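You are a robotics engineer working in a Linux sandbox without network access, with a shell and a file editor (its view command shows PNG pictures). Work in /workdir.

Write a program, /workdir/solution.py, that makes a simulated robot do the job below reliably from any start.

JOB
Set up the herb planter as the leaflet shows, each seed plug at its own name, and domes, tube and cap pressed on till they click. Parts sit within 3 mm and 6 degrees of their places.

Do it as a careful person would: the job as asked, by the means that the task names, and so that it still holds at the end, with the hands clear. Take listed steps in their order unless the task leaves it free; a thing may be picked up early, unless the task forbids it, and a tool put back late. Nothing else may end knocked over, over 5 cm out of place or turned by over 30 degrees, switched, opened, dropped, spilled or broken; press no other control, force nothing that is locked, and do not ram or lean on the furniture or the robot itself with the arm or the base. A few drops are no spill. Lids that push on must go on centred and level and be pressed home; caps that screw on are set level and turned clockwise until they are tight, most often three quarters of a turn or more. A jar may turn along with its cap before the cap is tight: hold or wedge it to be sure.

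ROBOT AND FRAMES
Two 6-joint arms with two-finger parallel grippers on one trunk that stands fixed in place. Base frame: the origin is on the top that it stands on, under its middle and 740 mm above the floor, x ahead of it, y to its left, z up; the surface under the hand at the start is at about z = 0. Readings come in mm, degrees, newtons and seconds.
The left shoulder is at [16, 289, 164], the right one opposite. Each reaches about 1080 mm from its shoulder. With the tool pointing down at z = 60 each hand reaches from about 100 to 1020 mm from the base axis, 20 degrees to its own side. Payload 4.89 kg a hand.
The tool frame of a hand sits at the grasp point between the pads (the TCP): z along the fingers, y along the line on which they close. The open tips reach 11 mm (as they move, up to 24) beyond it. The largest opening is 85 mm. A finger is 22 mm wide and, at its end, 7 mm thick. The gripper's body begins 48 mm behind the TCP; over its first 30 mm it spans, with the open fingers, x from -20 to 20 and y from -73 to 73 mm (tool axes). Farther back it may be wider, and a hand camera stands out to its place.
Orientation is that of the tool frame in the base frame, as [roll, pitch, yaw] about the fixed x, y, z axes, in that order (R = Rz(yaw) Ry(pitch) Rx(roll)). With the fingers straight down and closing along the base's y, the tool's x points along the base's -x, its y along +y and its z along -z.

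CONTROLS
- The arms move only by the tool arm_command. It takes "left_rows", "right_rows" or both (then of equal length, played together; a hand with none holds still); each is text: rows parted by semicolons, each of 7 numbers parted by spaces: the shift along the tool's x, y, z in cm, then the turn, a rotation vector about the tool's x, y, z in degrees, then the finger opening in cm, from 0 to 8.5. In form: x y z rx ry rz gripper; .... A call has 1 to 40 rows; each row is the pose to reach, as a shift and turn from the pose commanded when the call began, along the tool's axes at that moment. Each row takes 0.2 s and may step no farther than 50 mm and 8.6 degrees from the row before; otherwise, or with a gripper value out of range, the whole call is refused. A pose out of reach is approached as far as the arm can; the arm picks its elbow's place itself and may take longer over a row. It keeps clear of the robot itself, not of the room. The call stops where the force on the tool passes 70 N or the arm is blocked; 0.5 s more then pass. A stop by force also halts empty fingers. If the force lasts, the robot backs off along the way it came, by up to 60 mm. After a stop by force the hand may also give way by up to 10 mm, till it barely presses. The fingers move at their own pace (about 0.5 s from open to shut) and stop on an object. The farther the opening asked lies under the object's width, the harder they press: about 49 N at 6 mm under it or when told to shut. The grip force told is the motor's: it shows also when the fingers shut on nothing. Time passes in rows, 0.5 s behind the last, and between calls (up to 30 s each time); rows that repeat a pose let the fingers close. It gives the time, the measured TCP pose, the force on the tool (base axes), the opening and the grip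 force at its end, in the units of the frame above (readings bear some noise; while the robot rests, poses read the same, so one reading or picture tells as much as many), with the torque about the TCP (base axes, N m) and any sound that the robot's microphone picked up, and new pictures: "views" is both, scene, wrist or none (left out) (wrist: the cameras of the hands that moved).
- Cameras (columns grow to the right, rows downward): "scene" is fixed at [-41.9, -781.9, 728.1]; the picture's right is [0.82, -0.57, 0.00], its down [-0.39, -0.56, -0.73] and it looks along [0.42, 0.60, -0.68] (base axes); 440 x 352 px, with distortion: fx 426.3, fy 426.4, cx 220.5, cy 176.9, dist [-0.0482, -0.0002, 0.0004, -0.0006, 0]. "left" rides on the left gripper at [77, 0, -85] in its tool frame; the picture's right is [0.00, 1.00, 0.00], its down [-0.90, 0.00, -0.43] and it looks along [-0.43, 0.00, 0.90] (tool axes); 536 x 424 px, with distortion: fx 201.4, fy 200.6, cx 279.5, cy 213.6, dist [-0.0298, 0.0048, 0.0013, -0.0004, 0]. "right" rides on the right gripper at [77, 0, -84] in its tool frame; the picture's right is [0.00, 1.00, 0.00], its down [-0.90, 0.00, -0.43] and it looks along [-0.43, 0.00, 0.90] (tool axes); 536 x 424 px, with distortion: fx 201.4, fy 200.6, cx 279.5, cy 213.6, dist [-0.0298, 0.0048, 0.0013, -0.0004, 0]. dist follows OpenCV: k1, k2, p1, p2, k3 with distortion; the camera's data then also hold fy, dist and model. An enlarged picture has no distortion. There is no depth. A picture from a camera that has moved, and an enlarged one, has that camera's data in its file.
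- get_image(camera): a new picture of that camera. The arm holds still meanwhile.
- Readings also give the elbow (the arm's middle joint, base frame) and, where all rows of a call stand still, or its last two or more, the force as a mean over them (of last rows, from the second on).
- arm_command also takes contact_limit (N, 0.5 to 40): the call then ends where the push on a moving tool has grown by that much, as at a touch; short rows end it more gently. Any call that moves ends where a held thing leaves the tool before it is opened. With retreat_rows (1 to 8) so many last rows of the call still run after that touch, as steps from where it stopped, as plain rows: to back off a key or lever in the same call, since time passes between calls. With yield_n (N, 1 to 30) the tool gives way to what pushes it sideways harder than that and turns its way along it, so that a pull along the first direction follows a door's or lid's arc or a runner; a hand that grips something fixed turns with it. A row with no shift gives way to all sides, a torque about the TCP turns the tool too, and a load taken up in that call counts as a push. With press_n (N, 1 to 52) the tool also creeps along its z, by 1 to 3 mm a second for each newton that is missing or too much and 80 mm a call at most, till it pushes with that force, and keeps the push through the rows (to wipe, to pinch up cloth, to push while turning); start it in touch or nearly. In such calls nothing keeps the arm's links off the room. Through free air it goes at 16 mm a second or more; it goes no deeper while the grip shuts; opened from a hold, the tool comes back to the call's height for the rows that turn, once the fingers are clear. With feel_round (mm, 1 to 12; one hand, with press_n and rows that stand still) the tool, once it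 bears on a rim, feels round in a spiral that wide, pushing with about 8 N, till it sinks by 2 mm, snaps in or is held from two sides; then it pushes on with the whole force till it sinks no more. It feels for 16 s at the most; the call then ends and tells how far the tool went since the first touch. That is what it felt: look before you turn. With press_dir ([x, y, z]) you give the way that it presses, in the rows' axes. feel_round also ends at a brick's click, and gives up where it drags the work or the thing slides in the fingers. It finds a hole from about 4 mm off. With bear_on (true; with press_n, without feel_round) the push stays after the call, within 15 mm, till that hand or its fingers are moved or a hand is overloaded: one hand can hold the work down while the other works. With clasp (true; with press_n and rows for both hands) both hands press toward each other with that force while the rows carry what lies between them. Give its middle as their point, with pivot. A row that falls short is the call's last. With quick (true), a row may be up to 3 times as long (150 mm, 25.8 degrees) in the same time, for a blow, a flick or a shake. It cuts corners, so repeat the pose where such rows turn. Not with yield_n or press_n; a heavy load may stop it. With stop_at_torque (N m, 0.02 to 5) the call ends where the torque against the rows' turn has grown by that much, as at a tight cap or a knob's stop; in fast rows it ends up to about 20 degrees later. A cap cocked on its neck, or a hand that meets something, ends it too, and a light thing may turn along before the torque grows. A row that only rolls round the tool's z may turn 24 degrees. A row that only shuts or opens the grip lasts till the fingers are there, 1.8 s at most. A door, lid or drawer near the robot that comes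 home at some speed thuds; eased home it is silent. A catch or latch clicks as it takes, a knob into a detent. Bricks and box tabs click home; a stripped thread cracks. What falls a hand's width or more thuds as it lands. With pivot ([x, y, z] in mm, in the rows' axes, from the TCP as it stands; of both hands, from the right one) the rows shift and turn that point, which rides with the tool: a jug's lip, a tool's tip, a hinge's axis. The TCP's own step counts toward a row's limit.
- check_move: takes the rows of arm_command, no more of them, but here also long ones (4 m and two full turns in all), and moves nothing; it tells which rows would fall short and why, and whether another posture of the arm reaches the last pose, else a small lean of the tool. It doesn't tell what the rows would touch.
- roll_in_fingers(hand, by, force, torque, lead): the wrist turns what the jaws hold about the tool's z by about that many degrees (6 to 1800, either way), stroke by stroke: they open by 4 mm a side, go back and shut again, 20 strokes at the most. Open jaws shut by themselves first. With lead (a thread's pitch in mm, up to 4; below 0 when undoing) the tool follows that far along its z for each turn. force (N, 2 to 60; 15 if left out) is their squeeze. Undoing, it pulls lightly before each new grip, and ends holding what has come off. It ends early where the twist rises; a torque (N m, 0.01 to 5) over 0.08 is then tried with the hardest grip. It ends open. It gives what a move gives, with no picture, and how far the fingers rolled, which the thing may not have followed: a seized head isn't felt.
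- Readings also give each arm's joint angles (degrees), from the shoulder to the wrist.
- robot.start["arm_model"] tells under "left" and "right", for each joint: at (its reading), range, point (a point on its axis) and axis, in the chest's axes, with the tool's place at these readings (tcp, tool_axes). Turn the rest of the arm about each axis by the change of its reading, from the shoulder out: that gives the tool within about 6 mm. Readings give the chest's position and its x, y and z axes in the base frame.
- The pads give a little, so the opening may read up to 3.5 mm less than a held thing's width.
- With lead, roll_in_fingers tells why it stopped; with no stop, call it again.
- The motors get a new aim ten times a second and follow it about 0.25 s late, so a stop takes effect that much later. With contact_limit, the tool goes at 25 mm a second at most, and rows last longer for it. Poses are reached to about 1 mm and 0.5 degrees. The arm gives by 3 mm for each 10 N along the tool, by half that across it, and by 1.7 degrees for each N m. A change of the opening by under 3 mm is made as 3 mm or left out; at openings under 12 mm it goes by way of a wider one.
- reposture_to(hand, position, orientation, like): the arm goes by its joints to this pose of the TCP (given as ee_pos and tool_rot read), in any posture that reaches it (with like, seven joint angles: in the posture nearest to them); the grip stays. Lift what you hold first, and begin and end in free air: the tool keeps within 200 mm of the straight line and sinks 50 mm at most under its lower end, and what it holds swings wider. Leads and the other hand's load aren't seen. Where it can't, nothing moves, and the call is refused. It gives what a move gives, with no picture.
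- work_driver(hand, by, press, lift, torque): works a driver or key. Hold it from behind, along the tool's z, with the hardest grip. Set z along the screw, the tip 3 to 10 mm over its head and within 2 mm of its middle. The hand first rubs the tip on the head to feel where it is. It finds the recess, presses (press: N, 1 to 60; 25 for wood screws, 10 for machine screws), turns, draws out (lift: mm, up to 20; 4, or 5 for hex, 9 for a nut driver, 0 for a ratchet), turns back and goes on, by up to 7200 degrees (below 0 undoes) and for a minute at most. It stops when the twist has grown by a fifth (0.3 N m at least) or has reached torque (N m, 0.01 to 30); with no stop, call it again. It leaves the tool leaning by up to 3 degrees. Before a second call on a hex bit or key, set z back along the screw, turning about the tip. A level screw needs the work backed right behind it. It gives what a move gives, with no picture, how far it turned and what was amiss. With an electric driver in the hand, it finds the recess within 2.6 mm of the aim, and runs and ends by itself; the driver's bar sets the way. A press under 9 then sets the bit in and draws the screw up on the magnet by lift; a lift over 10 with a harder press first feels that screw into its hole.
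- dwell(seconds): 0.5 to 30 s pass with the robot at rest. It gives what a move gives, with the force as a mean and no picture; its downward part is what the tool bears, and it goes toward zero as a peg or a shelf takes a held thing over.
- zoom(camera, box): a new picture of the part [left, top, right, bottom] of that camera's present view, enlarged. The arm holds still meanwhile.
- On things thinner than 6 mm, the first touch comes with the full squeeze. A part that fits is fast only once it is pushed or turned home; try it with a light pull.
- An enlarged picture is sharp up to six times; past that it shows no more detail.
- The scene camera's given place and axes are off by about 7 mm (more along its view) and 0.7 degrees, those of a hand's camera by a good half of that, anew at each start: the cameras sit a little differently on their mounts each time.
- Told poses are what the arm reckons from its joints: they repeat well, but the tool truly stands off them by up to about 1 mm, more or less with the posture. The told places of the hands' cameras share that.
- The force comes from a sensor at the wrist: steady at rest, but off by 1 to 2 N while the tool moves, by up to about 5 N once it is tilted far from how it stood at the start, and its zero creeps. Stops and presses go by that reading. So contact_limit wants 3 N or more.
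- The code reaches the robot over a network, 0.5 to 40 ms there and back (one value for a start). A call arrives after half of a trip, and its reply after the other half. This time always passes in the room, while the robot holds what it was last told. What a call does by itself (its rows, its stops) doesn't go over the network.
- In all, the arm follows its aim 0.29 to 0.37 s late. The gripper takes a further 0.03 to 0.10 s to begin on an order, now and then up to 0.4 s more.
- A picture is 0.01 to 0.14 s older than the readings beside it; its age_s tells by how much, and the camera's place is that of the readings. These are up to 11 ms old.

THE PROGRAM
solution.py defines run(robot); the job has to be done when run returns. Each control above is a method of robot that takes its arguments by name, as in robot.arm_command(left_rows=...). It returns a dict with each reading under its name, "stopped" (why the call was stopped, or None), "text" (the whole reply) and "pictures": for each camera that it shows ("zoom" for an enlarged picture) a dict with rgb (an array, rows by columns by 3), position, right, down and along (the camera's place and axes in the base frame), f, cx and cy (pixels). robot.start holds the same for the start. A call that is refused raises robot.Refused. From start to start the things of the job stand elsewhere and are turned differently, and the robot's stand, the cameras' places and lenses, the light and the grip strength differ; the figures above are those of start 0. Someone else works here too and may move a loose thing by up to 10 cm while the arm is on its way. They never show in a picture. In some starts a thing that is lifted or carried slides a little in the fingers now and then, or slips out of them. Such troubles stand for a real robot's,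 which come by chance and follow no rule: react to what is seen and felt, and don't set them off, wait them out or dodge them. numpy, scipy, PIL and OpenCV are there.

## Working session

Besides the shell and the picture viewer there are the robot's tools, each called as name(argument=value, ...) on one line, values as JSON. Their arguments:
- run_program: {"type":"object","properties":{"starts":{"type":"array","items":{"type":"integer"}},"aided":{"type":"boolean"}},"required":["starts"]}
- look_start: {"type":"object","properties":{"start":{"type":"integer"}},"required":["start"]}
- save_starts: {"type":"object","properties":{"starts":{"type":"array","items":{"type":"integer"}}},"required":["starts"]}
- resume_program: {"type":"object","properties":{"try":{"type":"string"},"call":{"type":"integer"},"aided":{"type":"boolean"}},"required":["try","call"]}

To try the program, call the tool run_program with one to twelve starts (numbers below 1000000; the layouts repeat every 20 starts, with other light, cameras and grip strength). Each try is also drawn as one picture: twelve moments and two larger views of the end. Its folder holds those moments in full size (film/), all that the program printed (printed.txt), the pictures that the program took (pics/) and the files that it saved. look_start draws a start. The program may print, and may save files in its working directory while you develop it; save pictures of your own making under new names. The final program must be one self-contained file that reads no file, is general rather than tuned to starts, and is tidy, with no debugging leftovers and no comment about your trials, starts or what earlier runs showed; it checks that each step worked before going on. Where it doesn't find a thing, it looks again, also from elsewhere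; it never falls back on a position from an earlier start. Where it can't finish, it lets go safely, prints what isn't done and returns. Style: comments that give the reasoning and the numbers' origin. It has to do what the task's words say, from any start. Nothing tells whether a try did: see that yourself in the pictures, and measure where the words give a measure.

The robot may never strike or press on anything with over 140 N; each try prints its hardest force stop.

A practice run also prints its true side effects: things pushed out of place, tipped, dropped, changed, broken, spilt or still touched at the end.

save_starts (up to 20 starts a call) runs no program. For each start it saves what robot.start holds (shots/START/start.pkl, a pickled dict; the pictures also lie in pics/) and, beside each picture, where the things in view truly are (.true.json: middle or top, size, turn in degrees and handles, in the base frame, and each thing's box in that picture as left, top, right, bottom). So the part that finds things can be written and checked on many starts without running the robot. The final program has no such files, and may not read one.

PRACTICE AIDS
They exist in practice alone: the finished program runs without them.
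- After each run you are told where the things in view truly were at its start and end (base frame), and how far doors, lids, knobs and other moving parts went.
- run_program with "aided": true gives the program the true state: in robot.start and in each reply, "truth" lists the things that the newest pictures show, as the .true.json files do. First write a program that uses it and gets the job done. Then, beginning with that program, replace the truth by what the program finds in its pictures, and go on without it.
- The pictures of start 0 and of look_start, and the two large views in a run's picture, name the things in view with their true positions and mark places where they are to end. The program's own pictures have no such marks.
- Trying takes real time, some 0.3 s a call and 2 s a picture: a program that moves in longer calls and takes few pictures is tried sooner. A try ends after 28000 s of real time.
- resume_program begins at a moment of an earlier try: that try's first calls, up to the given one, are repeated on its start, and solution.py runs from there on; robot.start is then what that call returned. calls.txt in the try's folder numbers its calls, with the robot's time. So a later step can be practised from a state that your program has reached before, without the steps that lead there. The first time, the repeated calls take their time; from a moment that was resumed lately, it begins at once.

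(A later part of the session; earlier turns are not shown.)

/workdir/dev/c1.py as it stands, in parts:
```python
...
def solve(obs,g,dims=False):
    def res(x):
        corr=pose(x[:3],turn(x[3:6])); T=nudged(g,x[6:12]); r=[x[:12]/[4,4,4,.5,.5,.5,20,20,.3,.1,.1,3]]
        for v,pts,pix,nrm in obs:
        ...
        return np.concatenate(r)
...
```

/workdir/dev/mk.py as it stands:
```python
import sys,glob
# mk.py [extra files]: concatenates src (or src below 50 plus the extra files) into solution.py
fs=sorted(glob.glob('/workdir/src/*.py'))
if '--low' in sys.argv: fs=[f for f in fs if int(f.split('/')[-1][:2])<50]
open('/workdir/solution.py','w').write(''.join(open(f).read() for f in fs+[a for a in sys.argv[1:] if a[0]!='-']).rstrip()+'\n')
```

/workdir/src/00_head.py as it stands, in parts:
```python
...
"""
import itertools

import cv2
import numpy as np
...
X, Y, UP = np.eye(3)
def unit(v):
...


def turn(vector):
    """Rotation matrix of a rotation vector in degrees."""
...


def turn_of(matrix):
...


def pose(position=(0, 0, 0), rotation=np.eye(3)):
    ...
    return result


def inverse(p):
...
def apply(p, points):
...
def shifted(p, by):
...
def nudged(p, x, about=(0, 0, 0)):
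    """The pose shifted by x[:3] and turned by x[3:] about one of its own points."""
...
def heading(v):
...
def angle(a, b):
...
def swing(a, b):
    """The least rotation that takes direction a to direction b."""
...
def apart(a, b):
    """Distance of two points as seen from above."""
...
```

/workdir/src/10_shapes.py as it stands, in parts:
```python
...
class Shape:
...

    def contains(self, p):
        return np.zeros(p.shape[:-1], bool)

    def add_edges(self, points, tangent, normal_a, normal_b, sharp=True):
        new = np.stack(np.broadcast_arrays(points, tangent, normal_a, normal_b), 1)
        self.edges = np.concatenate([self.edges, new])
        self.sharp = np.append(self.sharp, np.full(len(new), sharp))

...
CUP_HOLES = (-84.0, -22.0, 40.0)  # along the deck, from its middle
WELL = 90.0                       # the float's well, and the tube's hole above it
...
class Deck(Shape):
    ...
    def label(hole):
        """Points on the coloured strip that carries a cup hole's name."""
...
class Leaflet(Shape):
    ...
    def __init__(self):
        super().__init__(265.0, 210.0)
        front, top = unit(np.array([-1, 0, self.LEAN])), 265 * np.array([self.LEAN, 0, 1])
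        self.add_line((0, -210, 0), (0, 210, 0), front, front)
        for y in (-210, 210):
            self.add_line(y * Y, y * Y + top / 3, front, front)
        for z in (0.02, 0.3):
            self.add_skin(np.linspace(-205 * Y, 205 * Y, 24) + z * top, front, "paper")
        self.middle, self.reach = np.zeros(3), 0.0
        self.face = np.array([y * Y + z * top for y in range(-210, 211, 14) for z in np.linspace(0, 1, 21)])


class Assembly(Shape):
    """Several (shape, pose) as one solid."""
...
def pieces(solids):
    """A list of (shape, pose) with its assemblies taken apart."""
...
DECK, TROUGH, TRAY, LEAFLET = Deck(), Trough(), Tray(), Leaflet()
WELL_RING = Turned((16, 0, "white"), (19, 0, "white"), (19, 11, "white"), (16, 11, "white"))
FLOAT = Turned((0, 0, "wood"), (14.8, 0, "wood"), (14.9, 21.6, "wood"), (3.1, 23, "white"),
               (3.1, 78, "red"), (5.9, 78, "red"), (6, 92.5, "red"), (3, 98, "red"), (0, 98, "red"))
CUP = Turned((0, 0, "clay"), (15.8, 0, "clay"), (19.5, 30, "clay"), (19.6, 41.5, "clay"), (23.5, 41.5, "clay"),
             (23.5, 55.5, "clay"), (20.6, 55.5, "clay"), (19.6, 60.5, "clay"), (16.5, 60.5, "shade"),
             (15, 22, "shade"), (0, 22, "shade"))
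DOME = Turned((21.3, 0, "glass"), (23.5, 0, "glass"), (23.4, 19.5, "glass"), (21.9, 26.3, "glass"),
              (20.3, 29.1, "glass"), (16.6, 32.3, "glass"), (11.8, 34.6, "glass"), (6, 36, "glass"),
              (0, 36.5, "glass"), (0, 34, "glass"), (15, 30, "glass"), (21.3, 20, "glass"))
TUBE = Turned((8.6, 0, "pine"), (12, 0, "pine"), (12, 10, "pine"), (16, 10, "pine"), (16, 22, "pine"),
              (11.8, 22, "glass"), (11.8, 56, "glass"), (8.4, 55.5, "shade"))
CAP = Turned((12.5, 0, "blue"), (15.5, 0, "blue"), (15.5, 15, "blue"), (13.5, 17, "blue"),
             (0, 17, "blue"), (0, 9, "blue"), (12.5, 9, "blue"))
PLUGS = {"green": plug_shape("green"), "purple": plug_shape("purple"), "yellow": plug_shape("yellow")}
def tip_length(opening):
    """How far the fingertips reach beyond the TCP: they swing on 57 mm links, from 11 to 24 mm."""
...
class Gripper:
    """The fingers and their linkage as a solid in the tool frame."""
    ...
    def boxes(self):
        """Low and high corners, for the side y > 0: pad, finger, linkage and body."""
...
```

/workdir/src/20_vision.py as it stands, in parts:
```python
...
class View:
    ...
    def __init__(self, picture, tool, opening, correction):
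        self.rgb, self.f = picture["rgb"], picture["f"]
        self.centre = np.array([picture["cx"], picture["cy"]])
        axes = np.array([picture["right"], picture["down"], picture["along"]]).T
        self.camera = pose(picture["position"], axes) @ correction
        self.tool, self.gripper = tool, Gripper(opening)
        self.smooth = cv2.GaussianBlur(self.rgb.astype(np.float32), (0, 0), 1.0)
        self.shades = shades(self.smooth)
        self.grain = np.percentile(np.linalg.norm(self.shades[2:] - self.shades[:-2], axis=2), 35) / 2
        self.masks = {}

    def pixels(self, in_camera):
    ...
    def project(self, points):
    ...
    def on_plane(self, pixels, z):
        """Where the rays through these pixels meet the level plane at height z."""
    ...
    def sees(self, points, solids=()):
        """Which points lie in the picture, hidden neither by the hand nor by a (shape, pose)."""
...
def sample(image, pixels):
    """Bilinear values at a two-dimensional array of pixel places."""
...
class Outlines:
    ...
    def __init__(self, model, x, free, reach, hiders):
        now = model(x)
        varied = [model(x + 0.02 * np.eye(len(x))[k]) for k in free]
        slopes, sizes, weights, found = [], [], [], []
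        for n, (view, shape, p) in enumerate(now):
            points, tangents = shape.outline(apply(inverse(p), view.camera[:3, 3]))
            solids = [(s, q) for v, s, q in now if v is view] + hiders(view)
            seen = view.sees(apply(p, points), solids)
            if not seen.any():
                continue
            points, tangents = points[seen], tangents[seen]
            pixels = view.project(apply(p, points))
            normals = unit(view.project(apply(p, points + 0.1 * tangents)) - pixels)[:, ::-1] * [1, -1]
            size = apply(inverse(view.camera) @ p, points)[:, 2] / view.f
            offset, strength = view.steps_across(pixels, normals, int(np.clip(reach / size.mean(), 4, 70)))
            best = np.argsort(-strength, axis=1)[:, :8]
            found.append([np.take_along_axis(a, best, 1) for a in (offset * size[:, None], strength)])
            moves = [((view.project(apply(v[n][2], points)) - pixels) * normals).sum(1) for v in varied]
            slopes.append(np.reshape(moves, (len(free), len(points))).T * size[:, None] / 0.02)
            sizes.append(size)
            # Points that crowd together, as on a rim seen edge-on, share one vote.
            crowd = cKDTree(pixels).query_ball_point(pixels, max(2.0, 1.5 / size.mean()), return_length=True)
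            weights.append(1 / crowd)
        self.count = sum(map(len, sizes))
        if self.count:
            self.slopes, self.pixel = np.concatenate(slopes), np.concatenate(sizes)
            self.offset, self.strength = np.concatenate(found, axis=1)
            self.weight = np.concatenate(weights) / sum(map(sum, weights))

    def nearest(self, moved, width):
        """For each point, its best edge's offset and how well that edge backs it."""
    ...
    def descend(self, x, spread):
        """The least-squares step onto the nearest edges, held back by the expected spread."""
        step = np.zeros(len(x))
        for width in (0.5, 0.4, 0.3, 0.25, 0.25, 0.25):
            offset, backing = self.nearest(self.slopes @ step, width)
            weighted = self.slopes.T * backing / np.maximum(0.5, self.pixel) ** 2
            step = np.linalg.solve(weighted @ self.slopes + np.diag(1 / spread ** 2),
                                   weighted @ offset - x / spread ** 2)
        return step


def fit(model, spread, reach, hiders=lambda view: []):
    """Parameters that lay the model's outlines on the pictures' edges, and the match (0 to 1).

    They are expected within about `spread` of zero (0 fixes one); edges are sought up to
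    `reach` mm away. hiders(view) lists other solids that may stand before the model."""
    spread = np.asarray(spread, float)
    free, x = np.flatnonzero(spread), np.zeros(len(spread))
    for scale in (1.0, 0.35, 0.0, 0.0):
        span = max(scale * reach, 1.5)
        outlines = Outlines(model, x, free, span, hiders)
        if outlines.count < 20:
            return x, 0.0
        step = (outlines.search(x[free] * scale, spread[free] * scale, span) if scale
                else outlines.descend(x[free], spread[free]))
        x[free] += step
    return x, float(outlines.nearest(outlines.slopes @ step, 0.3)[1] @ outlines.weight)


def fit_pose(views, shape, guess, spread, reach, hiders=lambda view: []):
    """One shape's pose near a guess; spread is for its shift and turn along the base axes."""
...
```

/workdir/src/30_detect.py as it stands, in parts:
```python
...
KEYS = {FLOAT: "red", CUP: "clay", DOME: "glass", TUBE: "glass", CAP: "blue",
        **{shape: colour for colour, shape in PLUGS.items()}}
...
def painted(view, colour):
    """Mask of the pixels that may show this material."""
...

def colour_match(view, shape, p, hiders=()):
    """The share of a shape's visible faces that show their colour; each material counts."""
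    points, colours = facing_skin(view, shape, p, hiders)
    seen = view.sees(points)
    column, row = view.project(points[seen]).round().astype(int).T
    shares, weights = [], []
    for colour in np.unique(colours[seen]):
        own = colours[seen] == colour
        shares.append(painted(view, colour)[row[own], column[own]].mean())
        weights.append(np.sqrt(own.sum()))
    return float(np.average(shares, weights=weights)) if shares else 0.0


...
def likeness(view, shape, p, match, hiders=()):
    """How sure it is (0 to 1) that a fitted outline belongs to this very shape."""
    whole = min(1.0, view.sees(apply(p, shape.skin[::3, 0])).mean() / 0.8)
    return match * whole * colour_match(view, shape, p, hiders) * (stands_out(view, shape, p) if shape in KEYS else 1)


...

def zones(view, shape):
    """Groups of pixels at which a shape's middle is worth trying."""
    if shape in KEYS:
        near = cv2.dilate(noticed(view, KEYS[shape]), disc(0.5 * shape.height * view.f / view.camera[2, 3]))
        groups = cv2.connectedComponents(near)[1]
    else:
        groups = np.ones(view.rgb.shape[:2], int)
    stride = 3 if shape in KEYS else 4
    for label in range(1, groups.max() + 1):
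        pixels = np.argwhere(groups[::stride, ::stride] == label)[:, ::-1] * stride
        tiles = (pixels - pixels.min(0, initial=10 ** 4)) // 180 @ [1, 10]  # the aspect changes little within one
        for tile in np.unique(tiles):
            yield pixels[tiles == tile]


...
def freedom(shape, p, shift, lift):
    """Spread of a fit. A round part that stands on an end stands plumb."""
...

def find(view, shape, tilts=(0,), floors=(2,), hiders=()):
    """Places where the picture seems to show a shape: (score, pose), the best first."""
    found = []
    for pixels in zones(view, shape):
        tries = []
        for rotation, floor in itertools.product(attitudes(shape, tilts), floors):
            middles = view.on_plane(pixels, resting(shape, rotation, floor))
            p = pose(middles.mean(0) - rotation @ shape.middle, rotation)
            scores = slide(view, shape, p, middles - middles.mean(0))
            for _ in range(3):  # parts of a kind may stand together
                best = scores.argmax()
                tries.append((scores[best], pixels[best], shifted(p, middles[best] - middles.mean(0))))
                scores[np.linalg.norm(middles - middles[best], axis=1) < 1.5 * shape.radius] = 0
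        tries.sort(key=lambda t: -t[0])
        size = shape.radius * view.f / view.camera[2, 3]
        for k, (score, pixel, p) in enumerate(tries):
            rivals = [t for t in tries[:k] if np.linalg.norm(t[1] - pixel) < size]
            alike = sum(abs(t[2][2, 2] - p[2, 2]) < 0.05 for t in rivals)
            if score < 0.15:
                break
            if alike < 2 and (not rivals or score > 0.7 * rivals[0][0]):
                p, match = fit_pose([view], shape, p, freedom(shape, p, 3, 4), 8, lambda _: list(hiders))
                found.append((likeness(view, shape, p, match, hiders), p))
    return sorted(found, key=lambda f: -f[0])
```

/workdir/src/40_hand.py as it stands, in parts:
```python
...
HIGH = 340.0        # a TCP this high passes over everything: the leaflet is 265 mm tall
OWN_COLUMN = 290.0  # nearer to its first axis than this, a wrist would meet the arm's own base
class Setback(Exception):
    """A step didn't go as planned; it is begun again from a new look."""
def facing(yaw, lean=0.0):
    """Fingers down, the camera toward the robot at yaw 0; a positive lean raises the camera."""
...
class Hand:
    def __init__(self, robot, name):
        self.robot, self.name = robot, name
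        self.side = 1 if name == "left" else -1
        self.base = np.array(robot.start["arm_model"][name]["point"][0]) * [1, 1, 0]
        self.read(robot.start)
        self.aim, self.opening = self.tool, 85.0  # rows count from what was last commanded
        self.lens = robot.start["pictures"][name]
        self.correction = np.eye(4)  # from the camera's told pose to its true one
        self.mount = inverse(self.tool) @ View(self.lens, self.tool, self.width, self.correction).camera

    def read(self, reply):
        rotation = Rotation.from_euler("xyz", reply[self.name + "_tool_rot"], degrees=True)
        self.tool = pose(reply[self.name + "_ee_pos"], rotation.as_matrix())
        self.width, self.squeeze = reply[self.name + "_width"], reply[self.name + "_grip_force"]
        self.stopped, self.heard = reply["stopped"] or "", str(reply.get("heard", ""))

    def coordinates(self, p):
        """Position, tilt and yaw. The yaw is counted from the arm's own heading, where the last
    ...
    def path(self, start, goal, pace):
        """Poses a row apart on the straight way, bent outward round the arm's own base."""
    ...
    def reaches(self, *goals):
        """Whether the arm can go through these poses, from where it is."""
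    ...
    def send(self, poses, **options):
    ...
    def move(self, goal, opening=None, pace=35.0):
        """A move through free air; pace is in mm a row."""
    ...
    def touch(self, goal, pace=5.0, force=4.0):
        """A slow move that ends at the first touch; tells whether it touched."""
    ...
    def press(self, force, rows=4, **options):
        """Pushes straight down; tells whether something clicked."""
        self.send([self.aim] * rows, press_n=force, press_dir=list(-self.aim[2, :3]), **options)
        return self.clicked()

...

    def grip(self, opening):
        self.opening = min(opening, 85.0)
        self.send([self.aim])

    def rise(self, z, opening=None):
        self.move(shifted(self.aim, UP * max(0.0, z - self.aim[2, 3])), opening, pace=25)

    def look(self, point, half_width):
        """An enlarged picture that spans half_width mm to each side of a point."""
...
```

```bash
cd /workdir && python - <<'E'
s=open('src/20_vision.py').read()
s=s.replace("    return x, float(outlines.nearest(outlines.slopes @ step, 0.3)[1] @ outlines.weight)","    return x, outlines.match(step)")
s=s.replace('''        return step


def fit(''','''        return step

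    def match(self, step):
        """How well edges back the outline (0 to 1) in the direction where they do so least: a bar
        that has slid along itself still matches on its long sides."""
        across, backing = self.slopes[:, :2], self.nearest(self.slopes @ step, 0.35)[1]
        whole, backed = ((across.T * weight) @ across for weight in (self.weight, self.weight * backing))
        return float(np.linalg.eigvals(np.linalg.solve(whole + 1e-3 * np.eye(2), backed)).real.min())


def fit(''')
s=s.replace("They are expected within about `spread` of zero (0 fixes one); edges are sought up to\n    `reach` mm away. hiders(view) lists other solids that may stand before the model.","The first two shift it across the view. All are expected within about `spread` of zero (0\n    fixes one); edges are sought up to `reach` mm away; hiders are other solids in the scene.")
s=s.replace("hiders=lambda view: []","hiders=()").replace("+ hiders(view)","+ list(hiders)")
open('src/20_vision.py','w').write(s)
s=open('src/30_detect.py').read()
s=s.replace("lambda _: list(hiders)","hiders")
s=s.replace("whole = min(1.0, view.sees(apply(p, shape.skin[::3, 0])).mean() / 0.8)","whole = min(1.0, view.sees(apply(p, shape.skin[::3, 0]), hiders).mean() / 0.7)")
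s=s.replace("def zones(view, shape):","def zones(view, shape, allowed):").replace("""        tiles = (pixels""","""        pixels = pixels[allowed(view.on_plane(pixels, shape.middle[2]))]
        tiles = (pixels""")
s=s.replace("def find(view, shape, tilts=(0,), floors=(2,), hiders=()):","def find(view, shape, allowed, tilts=(0,), floors=(0,), hiders=()):").replace("in zones(view, shape):","in zones(view, shape, allowed):")
s=s.replace('''(score, pose), the best first."""''','''(score, pose), the best first.

    allowed(points) tells where to seek; it may rest in any of the tilts on any of the floors."""''')
open('src/30_detect.py','w').write(s)
s=open('src/10_shapes.py').read()
s=s.replace('''        self.middle, self.reach = np.zeros(3), 0.0
        self.face = np.array([y * Y + z * top for y in range(-210, 211, 14) for z in np.linspace(0, 1, 21)])
''','''        self.middle, self.top = np.zeros(3), top

    def surface(self):
        return np.array([y * Y + z * self.top for y in range(-210, 211, 14) for z in np.linspace(0, 1, 21)])
''')
s=s.replace('''    def add_edges(self''','''    def surface(self):
        """Points that stand for the solid when the hand's clearance is reckoned."""
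        return np.concatenate([self.edges[self.sharp, 0], self.skin[:, 0]])

    def add_edges(self''',1)
s=s.replace('''    def contains(self, p):
        x, y, z = np.abs(p[..., 0]), np.abs(p[..., 1]), p[..., 2]
        solid = np.zeros''','''    def bulk(self):
        """The same with the camera and the wrist, both drawn generously."""
        return np.concatenate([self.boxes(), [[(20, 0, -135), (105, 50, -58)], [(-62, 0, -330), (62, 62, -85)]]])

    def corners(self):
        return np.array([(x, side * high[1], z) for low, high in self.bulk()
                         for x in (low[0], high[0]) for side in (-1, 1) for z in (low[2], high[2])])

    def distances(self, points):
        folded = np.column_stack([points[:, 0], np.abs(points[:, 1]), points[:, 2]])[:, None]
        low, high = self.bulk().transpose(1, 0, 2)
        return np.linalg.norm(folded - np.clip(folded, low, high), axis=2).min(1)

    def contains(self, p):
        x, y, z = np.abs(p[..., 0]), np.abs(p[..., 1]), p[..., 2]
        solid = np.zeros''')
open('src/10_shapes.py','w').write(s)
s=open('src/40_hand.py').read()
s=s.replace('''        self.stopped, self.heard = reply["stopped"] or "", str(reply.get("heard", ""))
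''','''        self.stopped = reply["stopped"] or ""
        self.clicked |= any(sound in str(reply.get("heard")) for sound in ("snap", "click"))
''').replace("        self.read(robot.start)\n","        self.clicked = False\n        self.read(robot.start)\n")
a=s.index('        """Pushes straight down;'); b=s.index("    def grip(")
s=s[:a]+'''        """Pushes straight down, however the tool leans."""
        self.send([self.aim] * rows, press_n=force, press_dir=(-self.aim[2, :3]).tolist(), **options)

'''+s[b:]
open('src/40_hand.py','w').write(s)
E
cat > src/50_scene.py <<'E'
# ------------------------------------------------------------------- the kit and the table

class Step:
    """One part, its seat in the trough's frame and the way it is handled.

    width: between the jaws; closing: the opening asked for; low: the fingertips' height over its
    foot; slack: how far above its seat it may stand and still be within the seat's lead-in."""

    def __init__(self, name, shape, x, z, bearer, width, closing, low, slack, clicks=False):
        self.name, self.shape, self.seat, self.bearer = name, shape, pose((x, 0, z)), bearer
        self.width, self.closing, self.low, self.slack, self.clicks = width, closing, low, slack, clicks
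        self.done, self.setbacks = False, 0
        self.origin = None  # where it was first picked up


def leaflet_steps():
    # Rigid parts get the full grip; the plugs are soft and the domes thin, so they get less.
    cork = Step("float", FLOAT, WELL, 16, None, 12, 0, 74, 5)
    deck = Step("deck", DECK, 0, 70, None, 56, 42, 1.5, 3)
    cups = [Step(f"cup {n}", CUP, x, 40.5, deck, 47, 36, 43, 6) for n, x in enumerate(CUP_HOLES, 1)]
    plugs = [Step(f"{colour} plug", shape, 0, 62.5, None, 27, 24, 38, 8) for colour, shape in PLUGS.items()]
    domes = [Step(f"dome {n}", DOME, cup.seat[0, 3], 96, cup, 47, 40, 5, 3.2, True) for n, cup in enumerate(cups, 1)]
    tube = Step("tube", TUBE, WELL, 72, deck, 24, 12, 27, 5, True)
    cap = Step("cap", CAP, WELL, 119, tube, 31, 19, 3, 5, True)
    return [cork, deck, *cups, *plugs, *domes, tube, cap]


Sighting = namedtuple("Sighting", "score shape pose view")

# TCP x, y and yaw for overviews: first the middle and the two sides, which together cover the
# table before the robot, then others that see farther out and behind things.
STATIONS = [(360, -90, 0), (360, -410, 0), (360, 220, 0), (470, -250, 0), (470, 80, 0), (280, -150, 90),
            (280, 30, -90), (480, 350, 0), (420, -600, 0)]


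def middle_of(shape, p):
    return apply(p, shape.middle)


class Table:
    """What is known of the things on the table, and which hand is over it."""

    def __init__(self, robot, steps):
        self.left, self.right = Hand(robot, "left"), Hand(robot, "right")
        self.hand, self.steps = self.left, steps
        self.trough = self.leaflet = None
        self.trays, self.loose = [], []
        self.felt = []      # fingertip places where something unseen was touched
        self.mistaken = []  # sightings that a close look didn't bear out

    def use(self, hand):
        """One hand works at a time; the other waits beside its own shoulder."""
        if hand is not self.hand:
            self.hand.park()
            self.hand = hand

    def use_hand_for(self, point):
        if apart(point, self.hand.base) > 640:
            self.use(min((self.left, self.right), key=lambda hand: apart(point, hand.base)))

    def overview(self, x, y, yaw=0):
        self.hand.rise(200)
        self.hand.move(pose((x, y, HIGH + 20), facing(yaw)))
        return self.hand.look(apply(self.hand.tool, (0, 0, HIGH)), 350)

    def planter(self):
        return Assembly([(TROUGH, np.eye(4))] + [(step.shape, step.seat) for step in self.steps if step.done])

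    def in_reach(self, points):
        """Which points lie on the table before the robot, and not in the leaflet's drawings."""
        allowed = (points[:, 0] > 70) & (points[:, 0] < 720) & (np.abs(points[:, 1] + 80) < 640)
        if self.leaflet is not None:
            local = apply(inverse(self.leaflet), points)
            allowed &= (local[:, 0] < LEAFLET.LEAN * local[:, 2]) | (np.abs(local[:, 1]) > 215)
        return allowed

    def floor(self, point):
        on_tray = any(np.all(np.abs(apply(inverse(tray), point)[:2]) < (160, 135)) for tray in self.trays)
        return 4.0 if on_tray else 0.0

    def obstacles(self, but=None):
        solids = pieces([(self.planter(), self.trough)]) + [(TRAY, tray) for tray in self.trays]
        solids += [(s.shape, s.pose) for s in self.loose if s is not but]
        solids += [(LEAFLET, self.leaflet)] * (self.leaflet is not None)
        return [apply(p, shape.surface()) for shape, p in solids] + self.felt

    def prepare(self):
        """Calibrates both cameras on the trough and finds what will stay where it is."""
        self.right.rise(HIGH)
        for hand, station in ((self.right, STATIONS[1]), (self.left, STATIONS[2])):
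            self.use(hand)
            self.calibrate()
            view = self.overview(*station)
            for score, tray in find(view, TRAY, self.in_reach)[:1]:
                self.trays += [shifted(tray, -UP * tray[2, 3])] * (score > 0.25)
            self.note_parts(view)
        view = self.overview(*STATIONS[0])
        self.note_parts(view)

    def calibrate(self):
        """Seen with the hand turned three ways, an error of the camera's place moves the trough
        round in a circle; two heights and views from the side bring out its tilt and roll."""
        hand = self.hand
        for _ in range(4):
            self.find_planter()
            top, views = apply(self.trough, 70 * UP), []
            for yaw, z, aside in ((0, 330, 130), (-115, 330, 0), (-115, 200, 0), (0, 200, 0), (115, 200, 0),
                                  (0, 330, -130)):
                rotation = facing(heading(top - hand.base) + yaw)
                hand.move(pose((top - 50 * rotation[:, 0] + aside * Y) * [1, 1, 0] + z * UP, rotation))
                views.append(hand.look(top, 175))
            correction, trough, worst = calibrate(views, TROUGH, self.trough)
            if worst < 1.5:
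                hand.correction = correction
                for view in views:
                    view.camera = view.camera @ correction
                self.trough = well_first(views, trough)
                return
        raise Setback(f"the {hand.name} camera's views of the trough don't agree")

    def find_planter(self):
        planter = self.planter() if any(step.done for step in self.steps) else TROUGH
        stations = [s for s in STATIONS if abs(s[1] + 90) < 200]
        for station in stations:
            view = self.overview(*station)
            if self.leaflet is None:
                found = find(view, LEAFLET, lambda points: points[:, 0] > 400)
                self.leaflet = found[0][1] if found and found[0][0] > 0.3 else None
            for score, p in find(view, planter, self.in_reach)[:1]:
                if score > 0.3:
                    p = fit_pose([view], planter, shifted(p, -UP * p[2, 3]), [3, 3, 0, 0, 0, 1], 6)[0]
                    self.trough = well_first([view], p) if planter is TROUGH else p
                    return
        raise Setback("the trough isn't to be seen")

    def follow_planter(self, view):
        """Measures the planter anew; tells whether it is still near where it was."""
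        planter = self.planter()
        p, match = fit_pose([view], planter, self.trough, [2, 2, 0, 0, 0, 0.7], 7, view.held)
        if match * colour_match(view, planter, p, view.held) < 0.25:
            return False
        self.trough = p
        return True

    def note_parts(self, view, fallen=None):
        """Brings the list of loose parts up to date. A fallen shape may lie anyhow, and on the planter."""
        hiders = [(self.planter(), self.trough)]
        self.loose = [s for s in self.loose if not view.sees(apply(s.pose, s.shape.skin[::9, 0]), hiders).all()]
        wanted = [step.shape for step in self.steps if not step.done]
        for shape in dict.fromkeys(wanted):
            if shape is DECK:
                tilts, floors = ((0, -16, 16, 180), (10, 70)) if shape is fallen else ((0,), (12,))
            elif shape is fallen:
                tilts, floors = (0, 40, 88, 180), (2, 45, 85)
            else:  # only tall parts topple when they are pushed
                tilts, floors = (0, 88) if shape.height > 2 * shape.radius else (0,), (2,)
            for score, p in find(view, shape, self.in_reach, tilts, floors, hiders):
                doubts = sum(s.shape is shape and apart(s.pose[:3, 3], p[:3, 3]) < 12 for s in self.mistaken)
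                self.loose.append(Sighting(score * 0.6 ** doubts * (1 if p[2, 2] > 0.95 else 0.85), shape, p, view))
        kept = []
        for new in sorted(self.loose, key=lambda s: -s.score):
            same = [middle_of(s.shape, s.pose) for s in kept if s.shape is new.shape]
            if (new.score > 0.15 and len(same) < wanted.count(new.shape)
                    and all(apart(middle, middle_of(new.shape, new.pose)) > 38 for middle in same)):
                kept.append(new)
        self.loose = kept

    def seek(self, step):
        """A fresh sighting of a loose part for this step."""
        known = [middle_of(s.shape, s.pose) for s in self.loose if s.shape is step.shape]
        fallen = step.origin is not None
        if fallen:
            known.insert(0, self.hand.tool[:3, 3])
        stations = [(np.clip(x + 30, 360, 480), y, 0) for x, y, _ in known[:2]] + STATIONS
        faint = []
        for n, station in enumerate(stations):
            self.use_hand_for(station)
            view = self.overview(*station)
            if view.sees(apply(self.trough, TROUGH.skin[:, 0])).all() and not self.follow_planter(view):
                self.find_planter()
            self.note_parts(view, step.shape if fallen or n > 3 else None)
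            faint += [s for s in self.loose if s.shape is step.shape and s.view is view][:1]
            if faint and faint[-1].score > 0.25:
                return faint[-1]
        if not faint:
            raise Setback("it isn't to be seen")
        return max(faint, key=lambda s: s.score)


def well_first(views, trough):
    """The trough's pose, turned so that its x points to the end where the well's ring shows."""
    def ring_match(p):
        return fit_pose(views, WELL_RING, p @ pose((WELL, 0, 16)), [1, 1, 0, 0, 0, 0], 3, [(TROUGH, p)])[1]
    return max((trough, trough @ pose(rotation=turn(180 * UP))), key=ring_match)


E
cat > src/60_job.py <<'E'
# ------------------------------------------------------------------------- choosing grips

WRIST = 266.0  # from the TCP back to where the wrist's axes cross


def lowest(p, points):
    return apply(p, points)[:, 2].min()


def grip_on(step, spin, lean):
    """The tool's pose in a part's frame: pads across its axis, their lower edge at step.low."""
    rotation, depth = facing(spin, lean), 7.0
    height = step.low + depth * np.cos(np.radians(lean)) + 8 * abs(np.sin(np.radians(lean)))
    return pose(height * UP - rotation[:, 2] * (tip_length(step.width) - depth), rotation)


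def lean_needed(hand, point):
    """How far the tool must lean outward over a point for the wrist to clear the arm's base."""
    return np.degrees(np.arcsin(np.clip((OWN_COLUMN - 12 - apart(point, hand.base)) / WRIST, 0, 1)))


def awkwardness(hand, tool, opening, obstacles):
    """The cost of a tool pose: twist, tilt and nearness to each obstacle."""
    gripper, c = Gripper(opening), hand.coordinates(tool)
    wrist = apart(apply(tool, -WRIST * UP), hand.base)
    twist = c[6] - heading(c[:3] - hand.base) / 2
    cost = (twist / 100) ** 2 + (np.linalg.norm(c[3:6]) / 25) ** 2 + max(0, OWN_COLUMN - wrist, wrist - 820) ** 2 / 60
    cost += 200 * (lowest(tool, gripper.corners()[16:]) < 8)  # anything but the fingers near the table
    for points in obstacles:
        local = apply(inverse(tool), points)
        gaps = gripper.distances(local[np.all(np.abs(local[:, :2]) < 115, axis=1)])
        cost += 12 * max(0, 1 - gaps.min(initial=99) / 8) ** 2 + 15 * np.sqrt(np.sum(gaps == 0))
    return cost


def first_in_reach(hand, choices):
    """The cheapest of (cost, tool, ...) to which the arm can come down from above."""
    for choice in sorted(choices, key=lambda c: c[0])[:30]:
        tool = choice[1]
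        if hand.reaches(shifted(tool, UP * (230 - tool[2, 3])), shifted(tool, -5 * UP)):
            return choice[1:]
    raise Setback(f"the {hand.name} hand can't reach it")


# ------------------------------------------------------------------------------- the job

class Job:
    def __init__(self, robot):
        self.steps = leaflet_steps()
        self.table = Table(robot, self.steps)
        self.step = None  # the step in hand
        self.held = None  # its part's pose in the tool frame, while the fingers hold it

    @property
    def hand(self):
        return self.table.hand

    def work(self):
        self.table.prepare()
        while not all(step.done for step in self.steps):
            step = self.step = next(step for step in self.steps if not step.done)
            try:
                if not self.holding():
                    self.pick()
                seat = self.place()
                if step.clicks:
                    self.press_home(seat)
                self.inspect(seat)
            except Setback as setback:
                step.setbacks += 1
                print(f"{step.name}: {setback}")
                if step.setbacks >= 8:
                    return
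                self.hand.rise(self.travel_height(self.hand.aim))

    def holding(self):
        """The pads give by up to 3.5 mm; fingers that have lost a part close farther or go slack."""
        if self.held is not None and (self.hand.squeeze < 3 or self.hand.width < self.step.width - 5.5):
            self.held = None
        return self.held is not None

    def travel_height(self, tool):
        """The TCP's height at which hand and part, so turned, pass 15 mm over everything."""
        points = Gripper(self.hand.opening).corners()
        if self.held is not None:
            points = np.concatenate([points, apply(self.held, self.step.shape.surface())])
        tops = [apply(s.pose, s.shape.skin[:, 0])[:, 2].max() for s in self.table.loose]
        return max(self.table.planter().height, 80, *tops) + 15 + tool[2, 3] - lowest(tool, points)

    def travel(self, goal, opening=None):
        """Up and across, to the goal or to travelling height above it."""
        hand, leaflet = self.hand, self.table.leaflet
        height = max(self.travel_height(p) for p in hand.path(hand.aim, goal, 1000))
        hand.rise(height)
        if self.held is not None and leaflet is not None:  # a long part needs room to turn
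            excess = hand.aim[0, 3] + self.step.shape.radius - 20 - leaflet[0, 3]
            if excess > 0:
                hand.move(shifted(hand.aim, -excess * X))
        hand.move(shifted(goal, UP * max(0.0, height - goal[2, 3])), opening)

    # picking up

    def grip_pose(self, part, grip):
        """The tool's pose for a grip, raised if the fingertips would scrape the floor."""
        tool = part @ grip
        tips = lowest(tool, Gripper(self.step.width).corners()[:8])
        return shifted(tool, UP * max(0.0, self.table.floor(tool[:3, 3]) + 1 - tips))

    def choose_grip(self, part, obstacles):
        """The grip and the opening to approach with. A part that lies on its side is taken with
        the tool aslant, so that it can be stood up by slanting the tool the other way."""
        step, hand = self.step, self.hand
        seat = self.table.trough @ step.seat
        if step.shape is DECK:
            grips = [(abs(x) / 10, pose(x * X) @ grip_on(step, spin, 0))
                     for spin in (0, 180) for x in (0, -12, 12, -24, 24)]
        else:
            grips = [(abs(lean) / 20, grip_on(step, spin, lean)) for spin in range(0, 360, 15)
                     for lean in (0, 12, 22, 33, 45, 58, -20, -45) if abs(lean) >= lean_needed(hand, seat[:3, 3])]
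        choices = []
        for cost, grip in grips:
            tool = self.grip_pose(part, grip)
            if angle(tool[:3, 2], -UP) < 52 and abs(tool[2, 1]) < 0.6:
                cost += 20 * tool[2, 1] ** 2 + (awkwardness(hand, seat @ grip, 70, []) if step.shape is DECK else 0)
                choices += [(cost + extra + awkwardness(hand, tool, step.width + room, obstacles), tool, grip,
                             step.width + room) for room, extra in ((18, 0), (8, 2))]
        return first_in_reach(hand, choices)[1:]

    def measure(self, sighting, part, views):
        """The loose part's pose from one more, closer view together with the earlier ones."""
        shape, hiders = sighting.shape, [(self.table.planter(), self.table.trough)]
        views.append(self.hand.look(middle_of(shape, part), 1.2 * shape.reach + 20))
        part, _ = fit_pose(views, shape, part, freedom(shape, part, 2, 3), 8, hiders)
        _, match = fit_pose(views[-1:], shape, part, [0.4, 0.4, 0, 0, 0, 0], 1.5, hiders)
        if likeness(views[-1], shape, part, match, hiders) < 0.18:
            self.table.mistaken.append(sighting)
            raise Setback("it isn't where it was seen")
        return part if shape is DECK else unspun(part)

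    def pick(self):
        step, table = self.step, self.table
        if self.hand.opening < 85:
            self.hand.grip(85)
        sighting = table.seek(step)
        part, views = sighting.pose if step.shape is DECK else unspun(sighting.pose), [sighting.view]
        table.use_hand_for(part[:3, 3])
        hand, surface = self.hand, step.shape.surface()
        gap = lowest(part, surface) - table.floor(part[:3, 3])
        if step.shape is not DECK and part[2, 2] > 0.995 and gap < 15:
            middle = middle_of(step.shape, part)
            part = shifted(part, sighting.view.on_plane(sighting.view.project(middle), middle[2] - gap) - middle)
        else:  # one view doesn't tell its height and tilt well enough to come near
            self.travel(pose(middle_of(step.shape, part) * [1, 1, 0] + 190 * UP, self.overhead(part[:3, 3])))
            part = self.measure(sighting, part, views)
        grip, opening = self.choose_grip(part, table.obstacles(but=sighting))
        tool = self.grip_pose(part, grip)
        above = shifted(tool, UP * (apply(part, surface)[:, 2].max() + 15 - lowest(tool, Gripper(opening).corners())))
        self.travel(above, opening)
        hand.move(above, pace=20)
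        part = self.measure(sighting, part, views)
        tool = self.grip_pose(part, grip)
        hand.move(shifted(tool, UP * (hand.aim[2, 3] - tool[2, 3] - 8)))
        if hand.touch(tool) and hand.tool[2, 3] > tool[2, 3] + 2:
            table.felt.append(apply(hand.tool, Gripper(opening).corners()[1:8:2]))
            raise Setback("the fingers met something on the way down")
        hand.grip(step.closing)
        self.held = inverse(hand.tool) @ part
        self.held[1, 3] -= apply(self.held, (step.low + 7) * UP)[1]  # the jaws centre it
        step.origin = part if step.origin is None else step.origin
        table.loose = [s for s in table.loose if s is not sighting]
        if not self.holding() or hand.width > step.width + 3:
            self.release()
            raise Setback("the fingers didn't close on it")

    def overhead(self, point, yaw=0.0):
        """Tool axes as near to plumb as the arm allows over a point."""
        lean = lean_needed(self.hand, point)
        return facing(heading(point - self.hand.base) - 20 * self.hand.side, lean + 4) if lean else facing(yaw)

    def release(self):
        self.hand.grip(max(self.hand.width, self.step.width) + 11)
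        self.held = None

    def put_back(self):
        """Sets the held part down where it came from, which is known to be free and firm."""
        tool = self.choose_approach(self.step.origin)
        self.travel(tool)
        self.hand.move(shifted(tool, 25 * UP), pace=15)
        self.hand.touch(shifted(tool, -8 * UP))
        self.release()

    # putting in

    def choose_approach(self, seat):
        """The tool's pose that brings the held part to a seat with most room to let go."""
        obstacles = self.table.obstacles()
        tools = [seat @ pose(rotation=turn(spin * UP)) @ inverse(self.held)
                 for spin in ([0] if self.step.shape is DECK else range(0, 360, 10))]
        return first_in_reach(self.hand, [(awkwardness(self.hand, tool, self.step.width + 11, obstacles), tool)
                                          for tool in tools])[0]

    def measure_held(self):
        """Looks how the part lies in the fingers; between them it can only slide and pivot."""
        hand, shape, held = self.hand, self.step.shape, self.held
        view = hand.look(middle_of(shape, hand.tool @ held), 1.3 * shape.reach + 12)
        fits = []
        for size, doubt in ((0.4, 0.0), (3, 0.04), (8, 0.1)):  # a slide has to explain the picture better
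            turning = 0.7 if shape is DECK else 0.2
            x, match = fit(lambda x: [(view, shape, hand.tool @ nudged(held, x, shape.middle))],
                           [size, 0.4, size, turning, size, turning], 2.5 * size + 1)
            fits.append((match - doubt, nudged(held, x, shape.middle)))
        match, measured = max(fits, key=lambda f: f[0])
        if match > 0.15:
            self.held = measured
        elif self.step.setbacks % 3 == 2:
            self.put_back()
            raise Setback("it can't be made out in the fingers")

    def sight_seat(self, tool):
        """Measures the seat from beside its approach, where the held part doesn't hide it."""
        step, hand, table = self.step, self.hand, self.table
        lean = np.degrees(np.arcsin(tool[2, 0]))
        if step.shape is DECK:
            aside = tool[:3, 1] * -np.sign(tool[:3, 1] @ (X - 0.5 * hand.side * Y))
            self.travel(shifted(tool, 105 * aside + 100 * UP))
        else:
            rotation = facing(heading(-tool[:3, 0]), lean if lean < 36 else 0)
            self.travel(pose(tool[:3, 3] - 50 * (lean > -30) * unit(tool[:3, 0] * [1, 1, 0]), rotation))
        if not self.holding():
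            raise Setback("it slipped out of the fingers")
        top = step.bearer.seat[2, 3] + step.bearer.shape.height if step.bearer else TROUGH.height
        view = hand.look(apply(table.trough, (step.seat[0, 3], 0, top)), 190 if step.shape is DECK else 85)
        view.held = [(step.shape, hand.tool @ self.held)]
        if not table.follow_planter(view):
            table.find_planter()
            raise Setback("the planter has been moved")
        if step.shape is DECK and not self.sits(self.steps[0], view):
            self.put_back()
            self.steps[0].done = False
            raise Setback("the float has left its well")
        if step.bearer is None:
            return table.trough @ step.seat
        # Each part has a little play, so the one that bears the new part is measured by itself.
        bearer, _ = fit_pose([view], step.bearer.shape, table.trough @ step.bearer.seat, [0.5, 0.5, 0, 0, 0, 0], 2,
                             self.others(step.bearer) + view.held)
        return bearer @ inverse(step.bearer.seat) @ step.seat

    def others(self, step):
        trough = self.table.trough
        return [(TROUGH, trough)] + [(s.shape, trough @ s.seat) for s in self.steps if s.done and s is not step]

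    def place(self):
        """Lowers the held part into its seat and lets go; gives the seat as it was measured."""
        step, hand = self.step, self.hand
        tool = self.choose_approach(self.table.trough @ step.seat)
        seat = self.sight_seat(tool)
        self.measure_held()
        part = tool @ self.held
        rotation = seat[:3, :3] if step.shape is DECK else swing(part[:3, 2], UP) @ part[:3, :3]
        tool = pose(seat[:3, 3], rotation) @ inverse(self.held)
        self.travel(tool)
        hand.clicked = False
        hand.move(shifted(tool, UP * min(hand.aim[2, 3] - tool[2, 3], 50)), pace=10)
        hand.touch(shifted(tool, -5 * UP))

        def entered():
            if not self.holding():
                raise Setback("it slipped out of the fingers")
            return hand.clicked or (hand.tool @ self.held)[2, 3] < seat[2, 3] + step.slack

        if step.clicks or (step.shape is DECK and not entered()):
            hand.press(8)  # enough to slide down a lead-in, too little to slide through the fingers
            if not entered():
                hand.press(10, rows=3, feel_round=3)
            hand.press(2, rows=3)
        if not entered():
            raise Setback("it caught on the rim of its seat")
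        self.release()
        hand.rise(seat[2, 3] + step.shape.height + 45)
        return seat

    def press_home(self, seat):
        """The pads would slide on the part under this force, so the shut fingertips push on its top."""
        step, hand = self.step, self.hand
        top = apply(seat, step.shape.height * UP)
        rotation = self.overhead(top, hand.coordinates(hand.aim)[6])
        tip = np.array([-10.0 * (rotation[2, 0] > 0.01), 0, tip_length(0)])  # a leaning tip bears with its edge
        tool = pose(top - rotation @ tip, rotation)
        hand.move(shifted(tool, 20 * UP), 0)
        hand.touch(shifted(tool, -4 * UP), pace=4)
        if not -2.5 < apply(hand.tool, tip)[2] - top[2] < step.slack + 1:
            raise Setback("it didn't stay on its seat")
        for force in (12, 20, 30, 40, 51):  # such fits take 5 to 45 N
            hand.press(force, rows=4 if force < 50 else 10)
            if hand.clicked:
                break
        hand.press(2, rows=3)
        proud = apply(hand.tool, tip)[2] - top[2]
        hand.rise(tool[2, 3] + 25)
        if not hand.clicked and proud > 0.6:  # before the click it stands about 1.3 mm proud
            raise Setback("it didn't click")

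    def sits(self, step, view):
        """Whether the picture shows the step's part in its seat."""
        seat, hiders = self.table.trough @ step.seat, self.others(step) + view.held
        part, match = fit_pose([view], step.shape, seat, [1.5, 1.5, 0, 0, 0, 0], 4, hiders)
        return match * colour_match(view, step.shape, part, hiders) > 0.2 and apart(part[:3, 3], seat[:3, 3]) < 3

    def inspect(self, seat):
        """Looks at the part just put in. A click at the right depth needs no further proof."""
        step, hand, table = self.step, self.hand, self.table
        if not step.clicks:
            rotation = self.overhead(seat[:3, 3], hand.coordinates(hand.aim)[6])
            height = 230 if step.shape is DECK else 165
            self.travel(pose(seat[:3, 3] * [1, 1, 0] + height * UP - 30 * rotation[:, 0], rotation), 85)
            view = hand.look(apply(seat, step.shape.height * UP), 170 if step.shape is DECK else 85)
            if not table.follow_planter(view):
                table.find_planter()
                view = hand.look(apply(table.trough @ step.seat, step.shape.height * UP), 170)
            if not self.sits(step, view):
                raise Setback("it doesn't sit in its place")
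            if step.shape is DECK:
                self.read_names(view, table.trough @ step.seat)
        step.done = True

    def read_names(self, view, deck):
        """Gives each plug the cup whose name on the deck is printed on that plug's colour."""
        def agreement(cups):
            return sum(sample(painted(view, KEYS[plug.shape]),
                              view.project(apply(deck, DECK.label(cup.seat[0, 3])))[None]).mean()
                       for plug, cup in zip(plugs, cups))

        plugs = [step for step in self.steps if step.shape in PLUGS.values()]
        order = max(itertools.permutations(step for step in self.steps if step.shape is CUP), key=agreement)
        for plug, cup in zip(plugs, order):
            plug.bearer, plug.seat[0, 3] = cup, cup.seat[0, 3]

    def finish(self):
        """Lets go of whatever is held, on the table, and takes the hand away."""
        for action in (lambda: self.holding() and self.put_back(), self.hand.park):
            try:
                action()
            except Setback as setback:
                print(setback)


def run(robot):
    job = Job(robot)
    try:
        job.work()
    except (Setback, robot.Refused) as trouble:
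        print(trouble)
    job.finish()
    missing = [step.name for step in job.steps if not step.done]
    print("Not done: " + ", ".join(missing) if missing else "The planter is set up.")
E
python - <<'E'
s=open('/workdir/src/40_hand.py').read()
s=s.replace('''    def rise(self, z, opening=None):
        self.move(shifted(self.aim, UP * max(0.0, z - self.aim[2, 3])), opening, pace=25)
''','''    def rise(self, z):
        if z > self.aim[2, 3] + 2:
            self.move(shifted(self.aim, UP * (z - self.aim[2, 3])), pace=25)

    def park(self):
        self.rise(HIGH - 60)
        self.move(pose((400, 620 * self.side, HIGH), facing(0)), 85)
''')
open('/workdir/src/40_hand.py','w').write(s)
s=open('/workdir/src/20_vision.py').read()
s=s.replace("        self.masks = {}","        self.held = []  # the (shape, pose) in the fingers, if any\n        self.masks = {}")
open('/workdir/src/20_vision.py','w').write(s)
s=open('/workdir/src/00_head.py').read()
s=s.replace("import itertools\n","import itertools\nfrom collections import namedtuple\n")
open('/workdir/src/00_head.py','w').write(s)
E
cat > dev/spy.py <<'E'


# ---- development wrapper
import pickle, time, sys as _sys, traceback
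np.set_printoptions(precision=1,suppress=True,linewidth=200)
LOG=[]; TR=[]; JOB=[]
def tr(*a): TR.append(' '.join(str(round(x,2)) if isinstance(x,float) else str(x) for x in a))
def who():
    f=_sys._getframe(2); n=[]
    while f and f.f_code.co_name not in('work','_run','run'):
        if f.f_code.co_name not in('g','w','send','<lambda>'): n.append(f.f_code.co_name)
        f=f.f_back
    return '/'.join(n[::-1])
class Spy:
    def __init__(s,r): s.r=r; s.start=r.start; s.Refused=r.Refused; s.n=0
    def __getattr__(s,n):
        f=getattr(s.r,n)
        def g(**k):
            z=f(**k); s.n+=1; j=JOB[0]; h=j.hand; a=h.name; st=j.step.name if j.step else ''
            if n=='zoom':
                LOG.append(dict(tag=st+' '+who(),arm=a,pic=z['pictures']['zoom'],truth=z.get('truth'),p=h.tool[:3,3],R=h.tool[:3,:3],w=h.width,corr=h.correction,held=j.held,trough=j.table.trough,done=[x.done for x in j.steps],n=s.n)); tr(s.n,st,who(),'PIC',len(LOG)-1)
            elif n=='check_move':
                if 'short' in z['text']: tr(s.n,st,who(),z['text'][:110])
            else: tr(s.n,z['t'],st,who(),z[a+'_ee_pos'],z[a+'_tool_rot'],'F',z[a+'_ft_force'],'w',z[a+'_width'],z[a+'_grip_force'],k.get('press_n',''),'FEEL' if 'feel_round' in k else '',(z['stopped'] or '')[:75],z.get('heard',''),*[v[:70] for q,v in z.items() if 'out of reach' in q])
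            return z
        return g
_fit=fit
def fit(model,spread,reach,hiders=()):
    x,m=_fit(model,spread,reach,hiders); w=who()
    if '/find/' not in w and 'calibrate/fit_pose' not in w: tr('     fit',w,x,m)
    return x,m
def hook(o,n,post):
    f=getattr(o,n)
    def w(*a,**k):
        t=time.process_time(); r=f(*a,**k); post(r,time.process_time()-t,*a); return r
    setattr(o,n,w)
NAME={v:k for k,v in list(globals().items())+list(PLUGS.items()) if isinstance(v,Shape)}
hook(Job,'__init__',lambda r,t,j,*a:JOB.append(j))
hook(Table,'note_parts',lambda r,t,T,*a:tr('     loose',t,*['%s %.2f %s %d;'%(NAME[s.shape],s.score,middle_of(s.shape,s.pose).round(),angle(s.pose[:3,2],UP)) for s in T.loose]))
hook(Table,'find_planter',lambda r,t,T:tr('     planter',t,T.trough[:3,3],heading(T.trough[:3,0]),'leaflet',None if T.leaflet is None else T.leaflet[:3,3],'trays',[p[:2,3] for p in T.trays]))
hook(Table,'calibrate',lambda r,t,T:tr('     calib',T.hand.correction[:3,3],turn_of(T.hand.correction[:3,:3]),T.trough[:3,3],heading(T.trough[:3,0])))
hook(Job,'measure',lambda r,t,*a:tr('     part',r[:3,3],angle(r[:3,2],UP)))
hook(Job,'sight_seat',lambda r,t,*a:tr('     seat',r[:3,3]))
_print=print
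def print(*a): tr('PRINT',*a); _print(*a)
_run=run
def run(robot):
    try: _run(Spy(robot))
    except Exception: print(traceback.format_exc()[-900:])
    finally:
        pickle.dump(LOG,open('log.pkl','wb')); open('trace.txt','w').write('\n'.join(TR)+'\n')
E
python dev/mk.py dev/spy.py && python -c "import solution"
```

```text
(no output)
```

```bash
cd /workdir && python - <<'E'
s=open('src/60_job.py').read()
s=s.replace('''def grip_on(''','''def unspun(part):
    """A round part's pose, turned about its own axis so that its y lies level."""
    axis = part[:3, 2]
    return pose(part[:3, 3], turn(UP * heading(axis)) @ turn(Y * angle(axis, UP)))


def grip_on(''')
s=s.replace('''        part, _ = fit_pose(views, shape, part, freedom(shape, part, 2, 3), 8, hiders)
        _, match = fit_pose(views[-1:], shape, part, [0.4, 0.4, 0, 0, 0, 0], 1.5, hiders)
        if likeness(views[-1], shape, part, match, hiders) < 0.18:''','''        seen, _ = fit_pose(views, shape, part, freedom(shape, part, 2, lift), 8 + lift, hiders)
        seen, match = fit_pose(views[-1:], shape, seen, [0.4, 0.4, 0, 0, 0, 0], 1.5, hiders)
        if likeness(views[-1], shape, seen, match, hiders) < 0.18:''')
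s=s.replace("        return part if shape is DECK else unspun(part)","        return seen if shape is DECK else pose(seen[:3, 3], swing(part[:3, 2], seen[:3, 2]) @ part[:3, :3])")
s=s.replace("def measure(self, sighting, part, views):","def measure(self, sighting, part, views, lift):").replace('''earlier ones."""
        shape, hiders''','''earlier ones;
        lift is how far its height may be off."""
        shape, hiders''')
s=s.replace('''            part = self.measure(sighting, part, views)
        grip, opening''','''            part = self.measure(sighting, part, views, 6)
        part = part if step.shape is DECK else unspun(part)
        grip, opening''').replace("part = self.measure(sighting, part, views)","part = self.measure(sighting, part, views, 1)")
s=s.replace("part, views = sighting.pose if step.shape is DECK else unspun(sighting.pose), [sighting.view]","part, views = sighting.pose, [sighting.view]")
s=s.replace("for p in hand.path(hand.aim, goal, 1000))","for p in [hand.aim, *hand.path(hand.aim, goal, 1000)])")
open('src/60_job.py','w').write(s)
E
python dev/mk.py dev/spy.py && python -c "import solution"
```

```text
(no output)
```

run_program(starts=[4], aided=true)

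```text
start 4: the program ran to its end; ended at 456 s after 187 calls; force stops 0; side effects: none; picture: runs/013_start4/film.png
truly, at the start (base frame, mm): herb trough middle [334.0, -127.0, 40.0], turned -90.0 degrees; cork float middle [254.0, 77.0, 53.0], turned -88.0 degrees; oak pot deck middle [446.0, 165.0, 22.0], turned -88.0 degrees; seed cup middle [338.0, 246.0, 35.0], turned -88.0 degrees; basil seed plug middle [260.0, -532.0, 29.0], turned -120.0 degrees; seed cup middle [341.0, 164.0, 35.0], turned -88.0 degrees; chives seed plug middle [217.0, -224.0, 25.0], turned -163.0 degrees; seed cup middle [457.0, -249.0, 31.0], turned -170.0 degrees; thyme seed plug middle [261.0, -452.0, 29.0], turned -40.0 degrees; seed dome middle [329.0, -349.0, 22.0], turned 147.0 degrees; seed dome middle [356.0, -453.0, 22.0], turned -90.0 degrees; seed dome middle [355.0, -533.0, 22.0], turned -90.0 degrees; water level tube middle [248.0, 227.0, 32.0], turned -88.0 degrees; filler cap middle [456.0, -453.0, 13.0], turned -90.0 degrees; first herb planter tray middle [346.0, 161.0, 8.0], turned -88.0 degrees; herb planter leaflet middle [638.0, -135.0, 133.0], turned -90.0 degrees
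truly, at the end (base frame, mm): herb trough middle [334.0, -127.0, 40.0], turned -90.0 degrees; cork float middle [335.0, -217.0, 65.0], turned -88.0 degrees; oak pot deck middle [335.0, -127.0, 76.0], turned -90.0 degrees; seed cup middle [338.0, 246.0, 35.0], turned -88.0 degrees; basil seed plug middle [260.0, -532.0, 29.0], turned -120.0 degrees; seed cup middle [341.0, 164.0, 35.0], turned -88.0 degrees; chives seed plug middle [217.0, -224.0, 25.0], turned -163.0 degrees; seed cup middle [457.0, -249.0, 31.0], turned -170.0 degrees; thyme seed plug middle [261.0, -452.0, 29.0], turned -40.0 degrees; seed dome middle [329.0, -349.0, 22.0], turned 147.0 degrees; seed dome middle [356.0, -453.0, 22.0], turned -90.0 degrees; seed dome middle [355.0, -533.0, 22.0], turned -90.0 degrees; water level tube middle [248.0, 227.0, 32.0], turned -88.0 degrees; filler cap middle [456.0, -453.0, 13.0], turned -90.0 degrees; blue t-shirt middle [349.0, 406.0, 39.0], its own corners (two of the hem, then the upper outer ends) [[353.0, 328.0, 7.0], [322.0, 411.0, 2.0], [448.0, 425.0, 1.0], [277.0, 349.0, 3.0]], the middle of its top edge [424.0, 466.0, 7.0], 15% lying open; second herb planter tray middle [356.0, -453.0, 6.0], turned -90.0 degrees
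deck: the trough isn't to be seen
deck: the trough isn't to be seen
deck: the trough isn't to be seen
deck: the trough isn't to be seen
deck: the trough isn't to be seen
deck: the trough isn't to be seen
deck: the trough isn't to be seen
deck: the trough isn't to be seen
Not done: deck, cup 1, cup 2, cup 3, green plug, purple plug, yellow plug, dome 1, dome 2, dome 3, tube, cap
```

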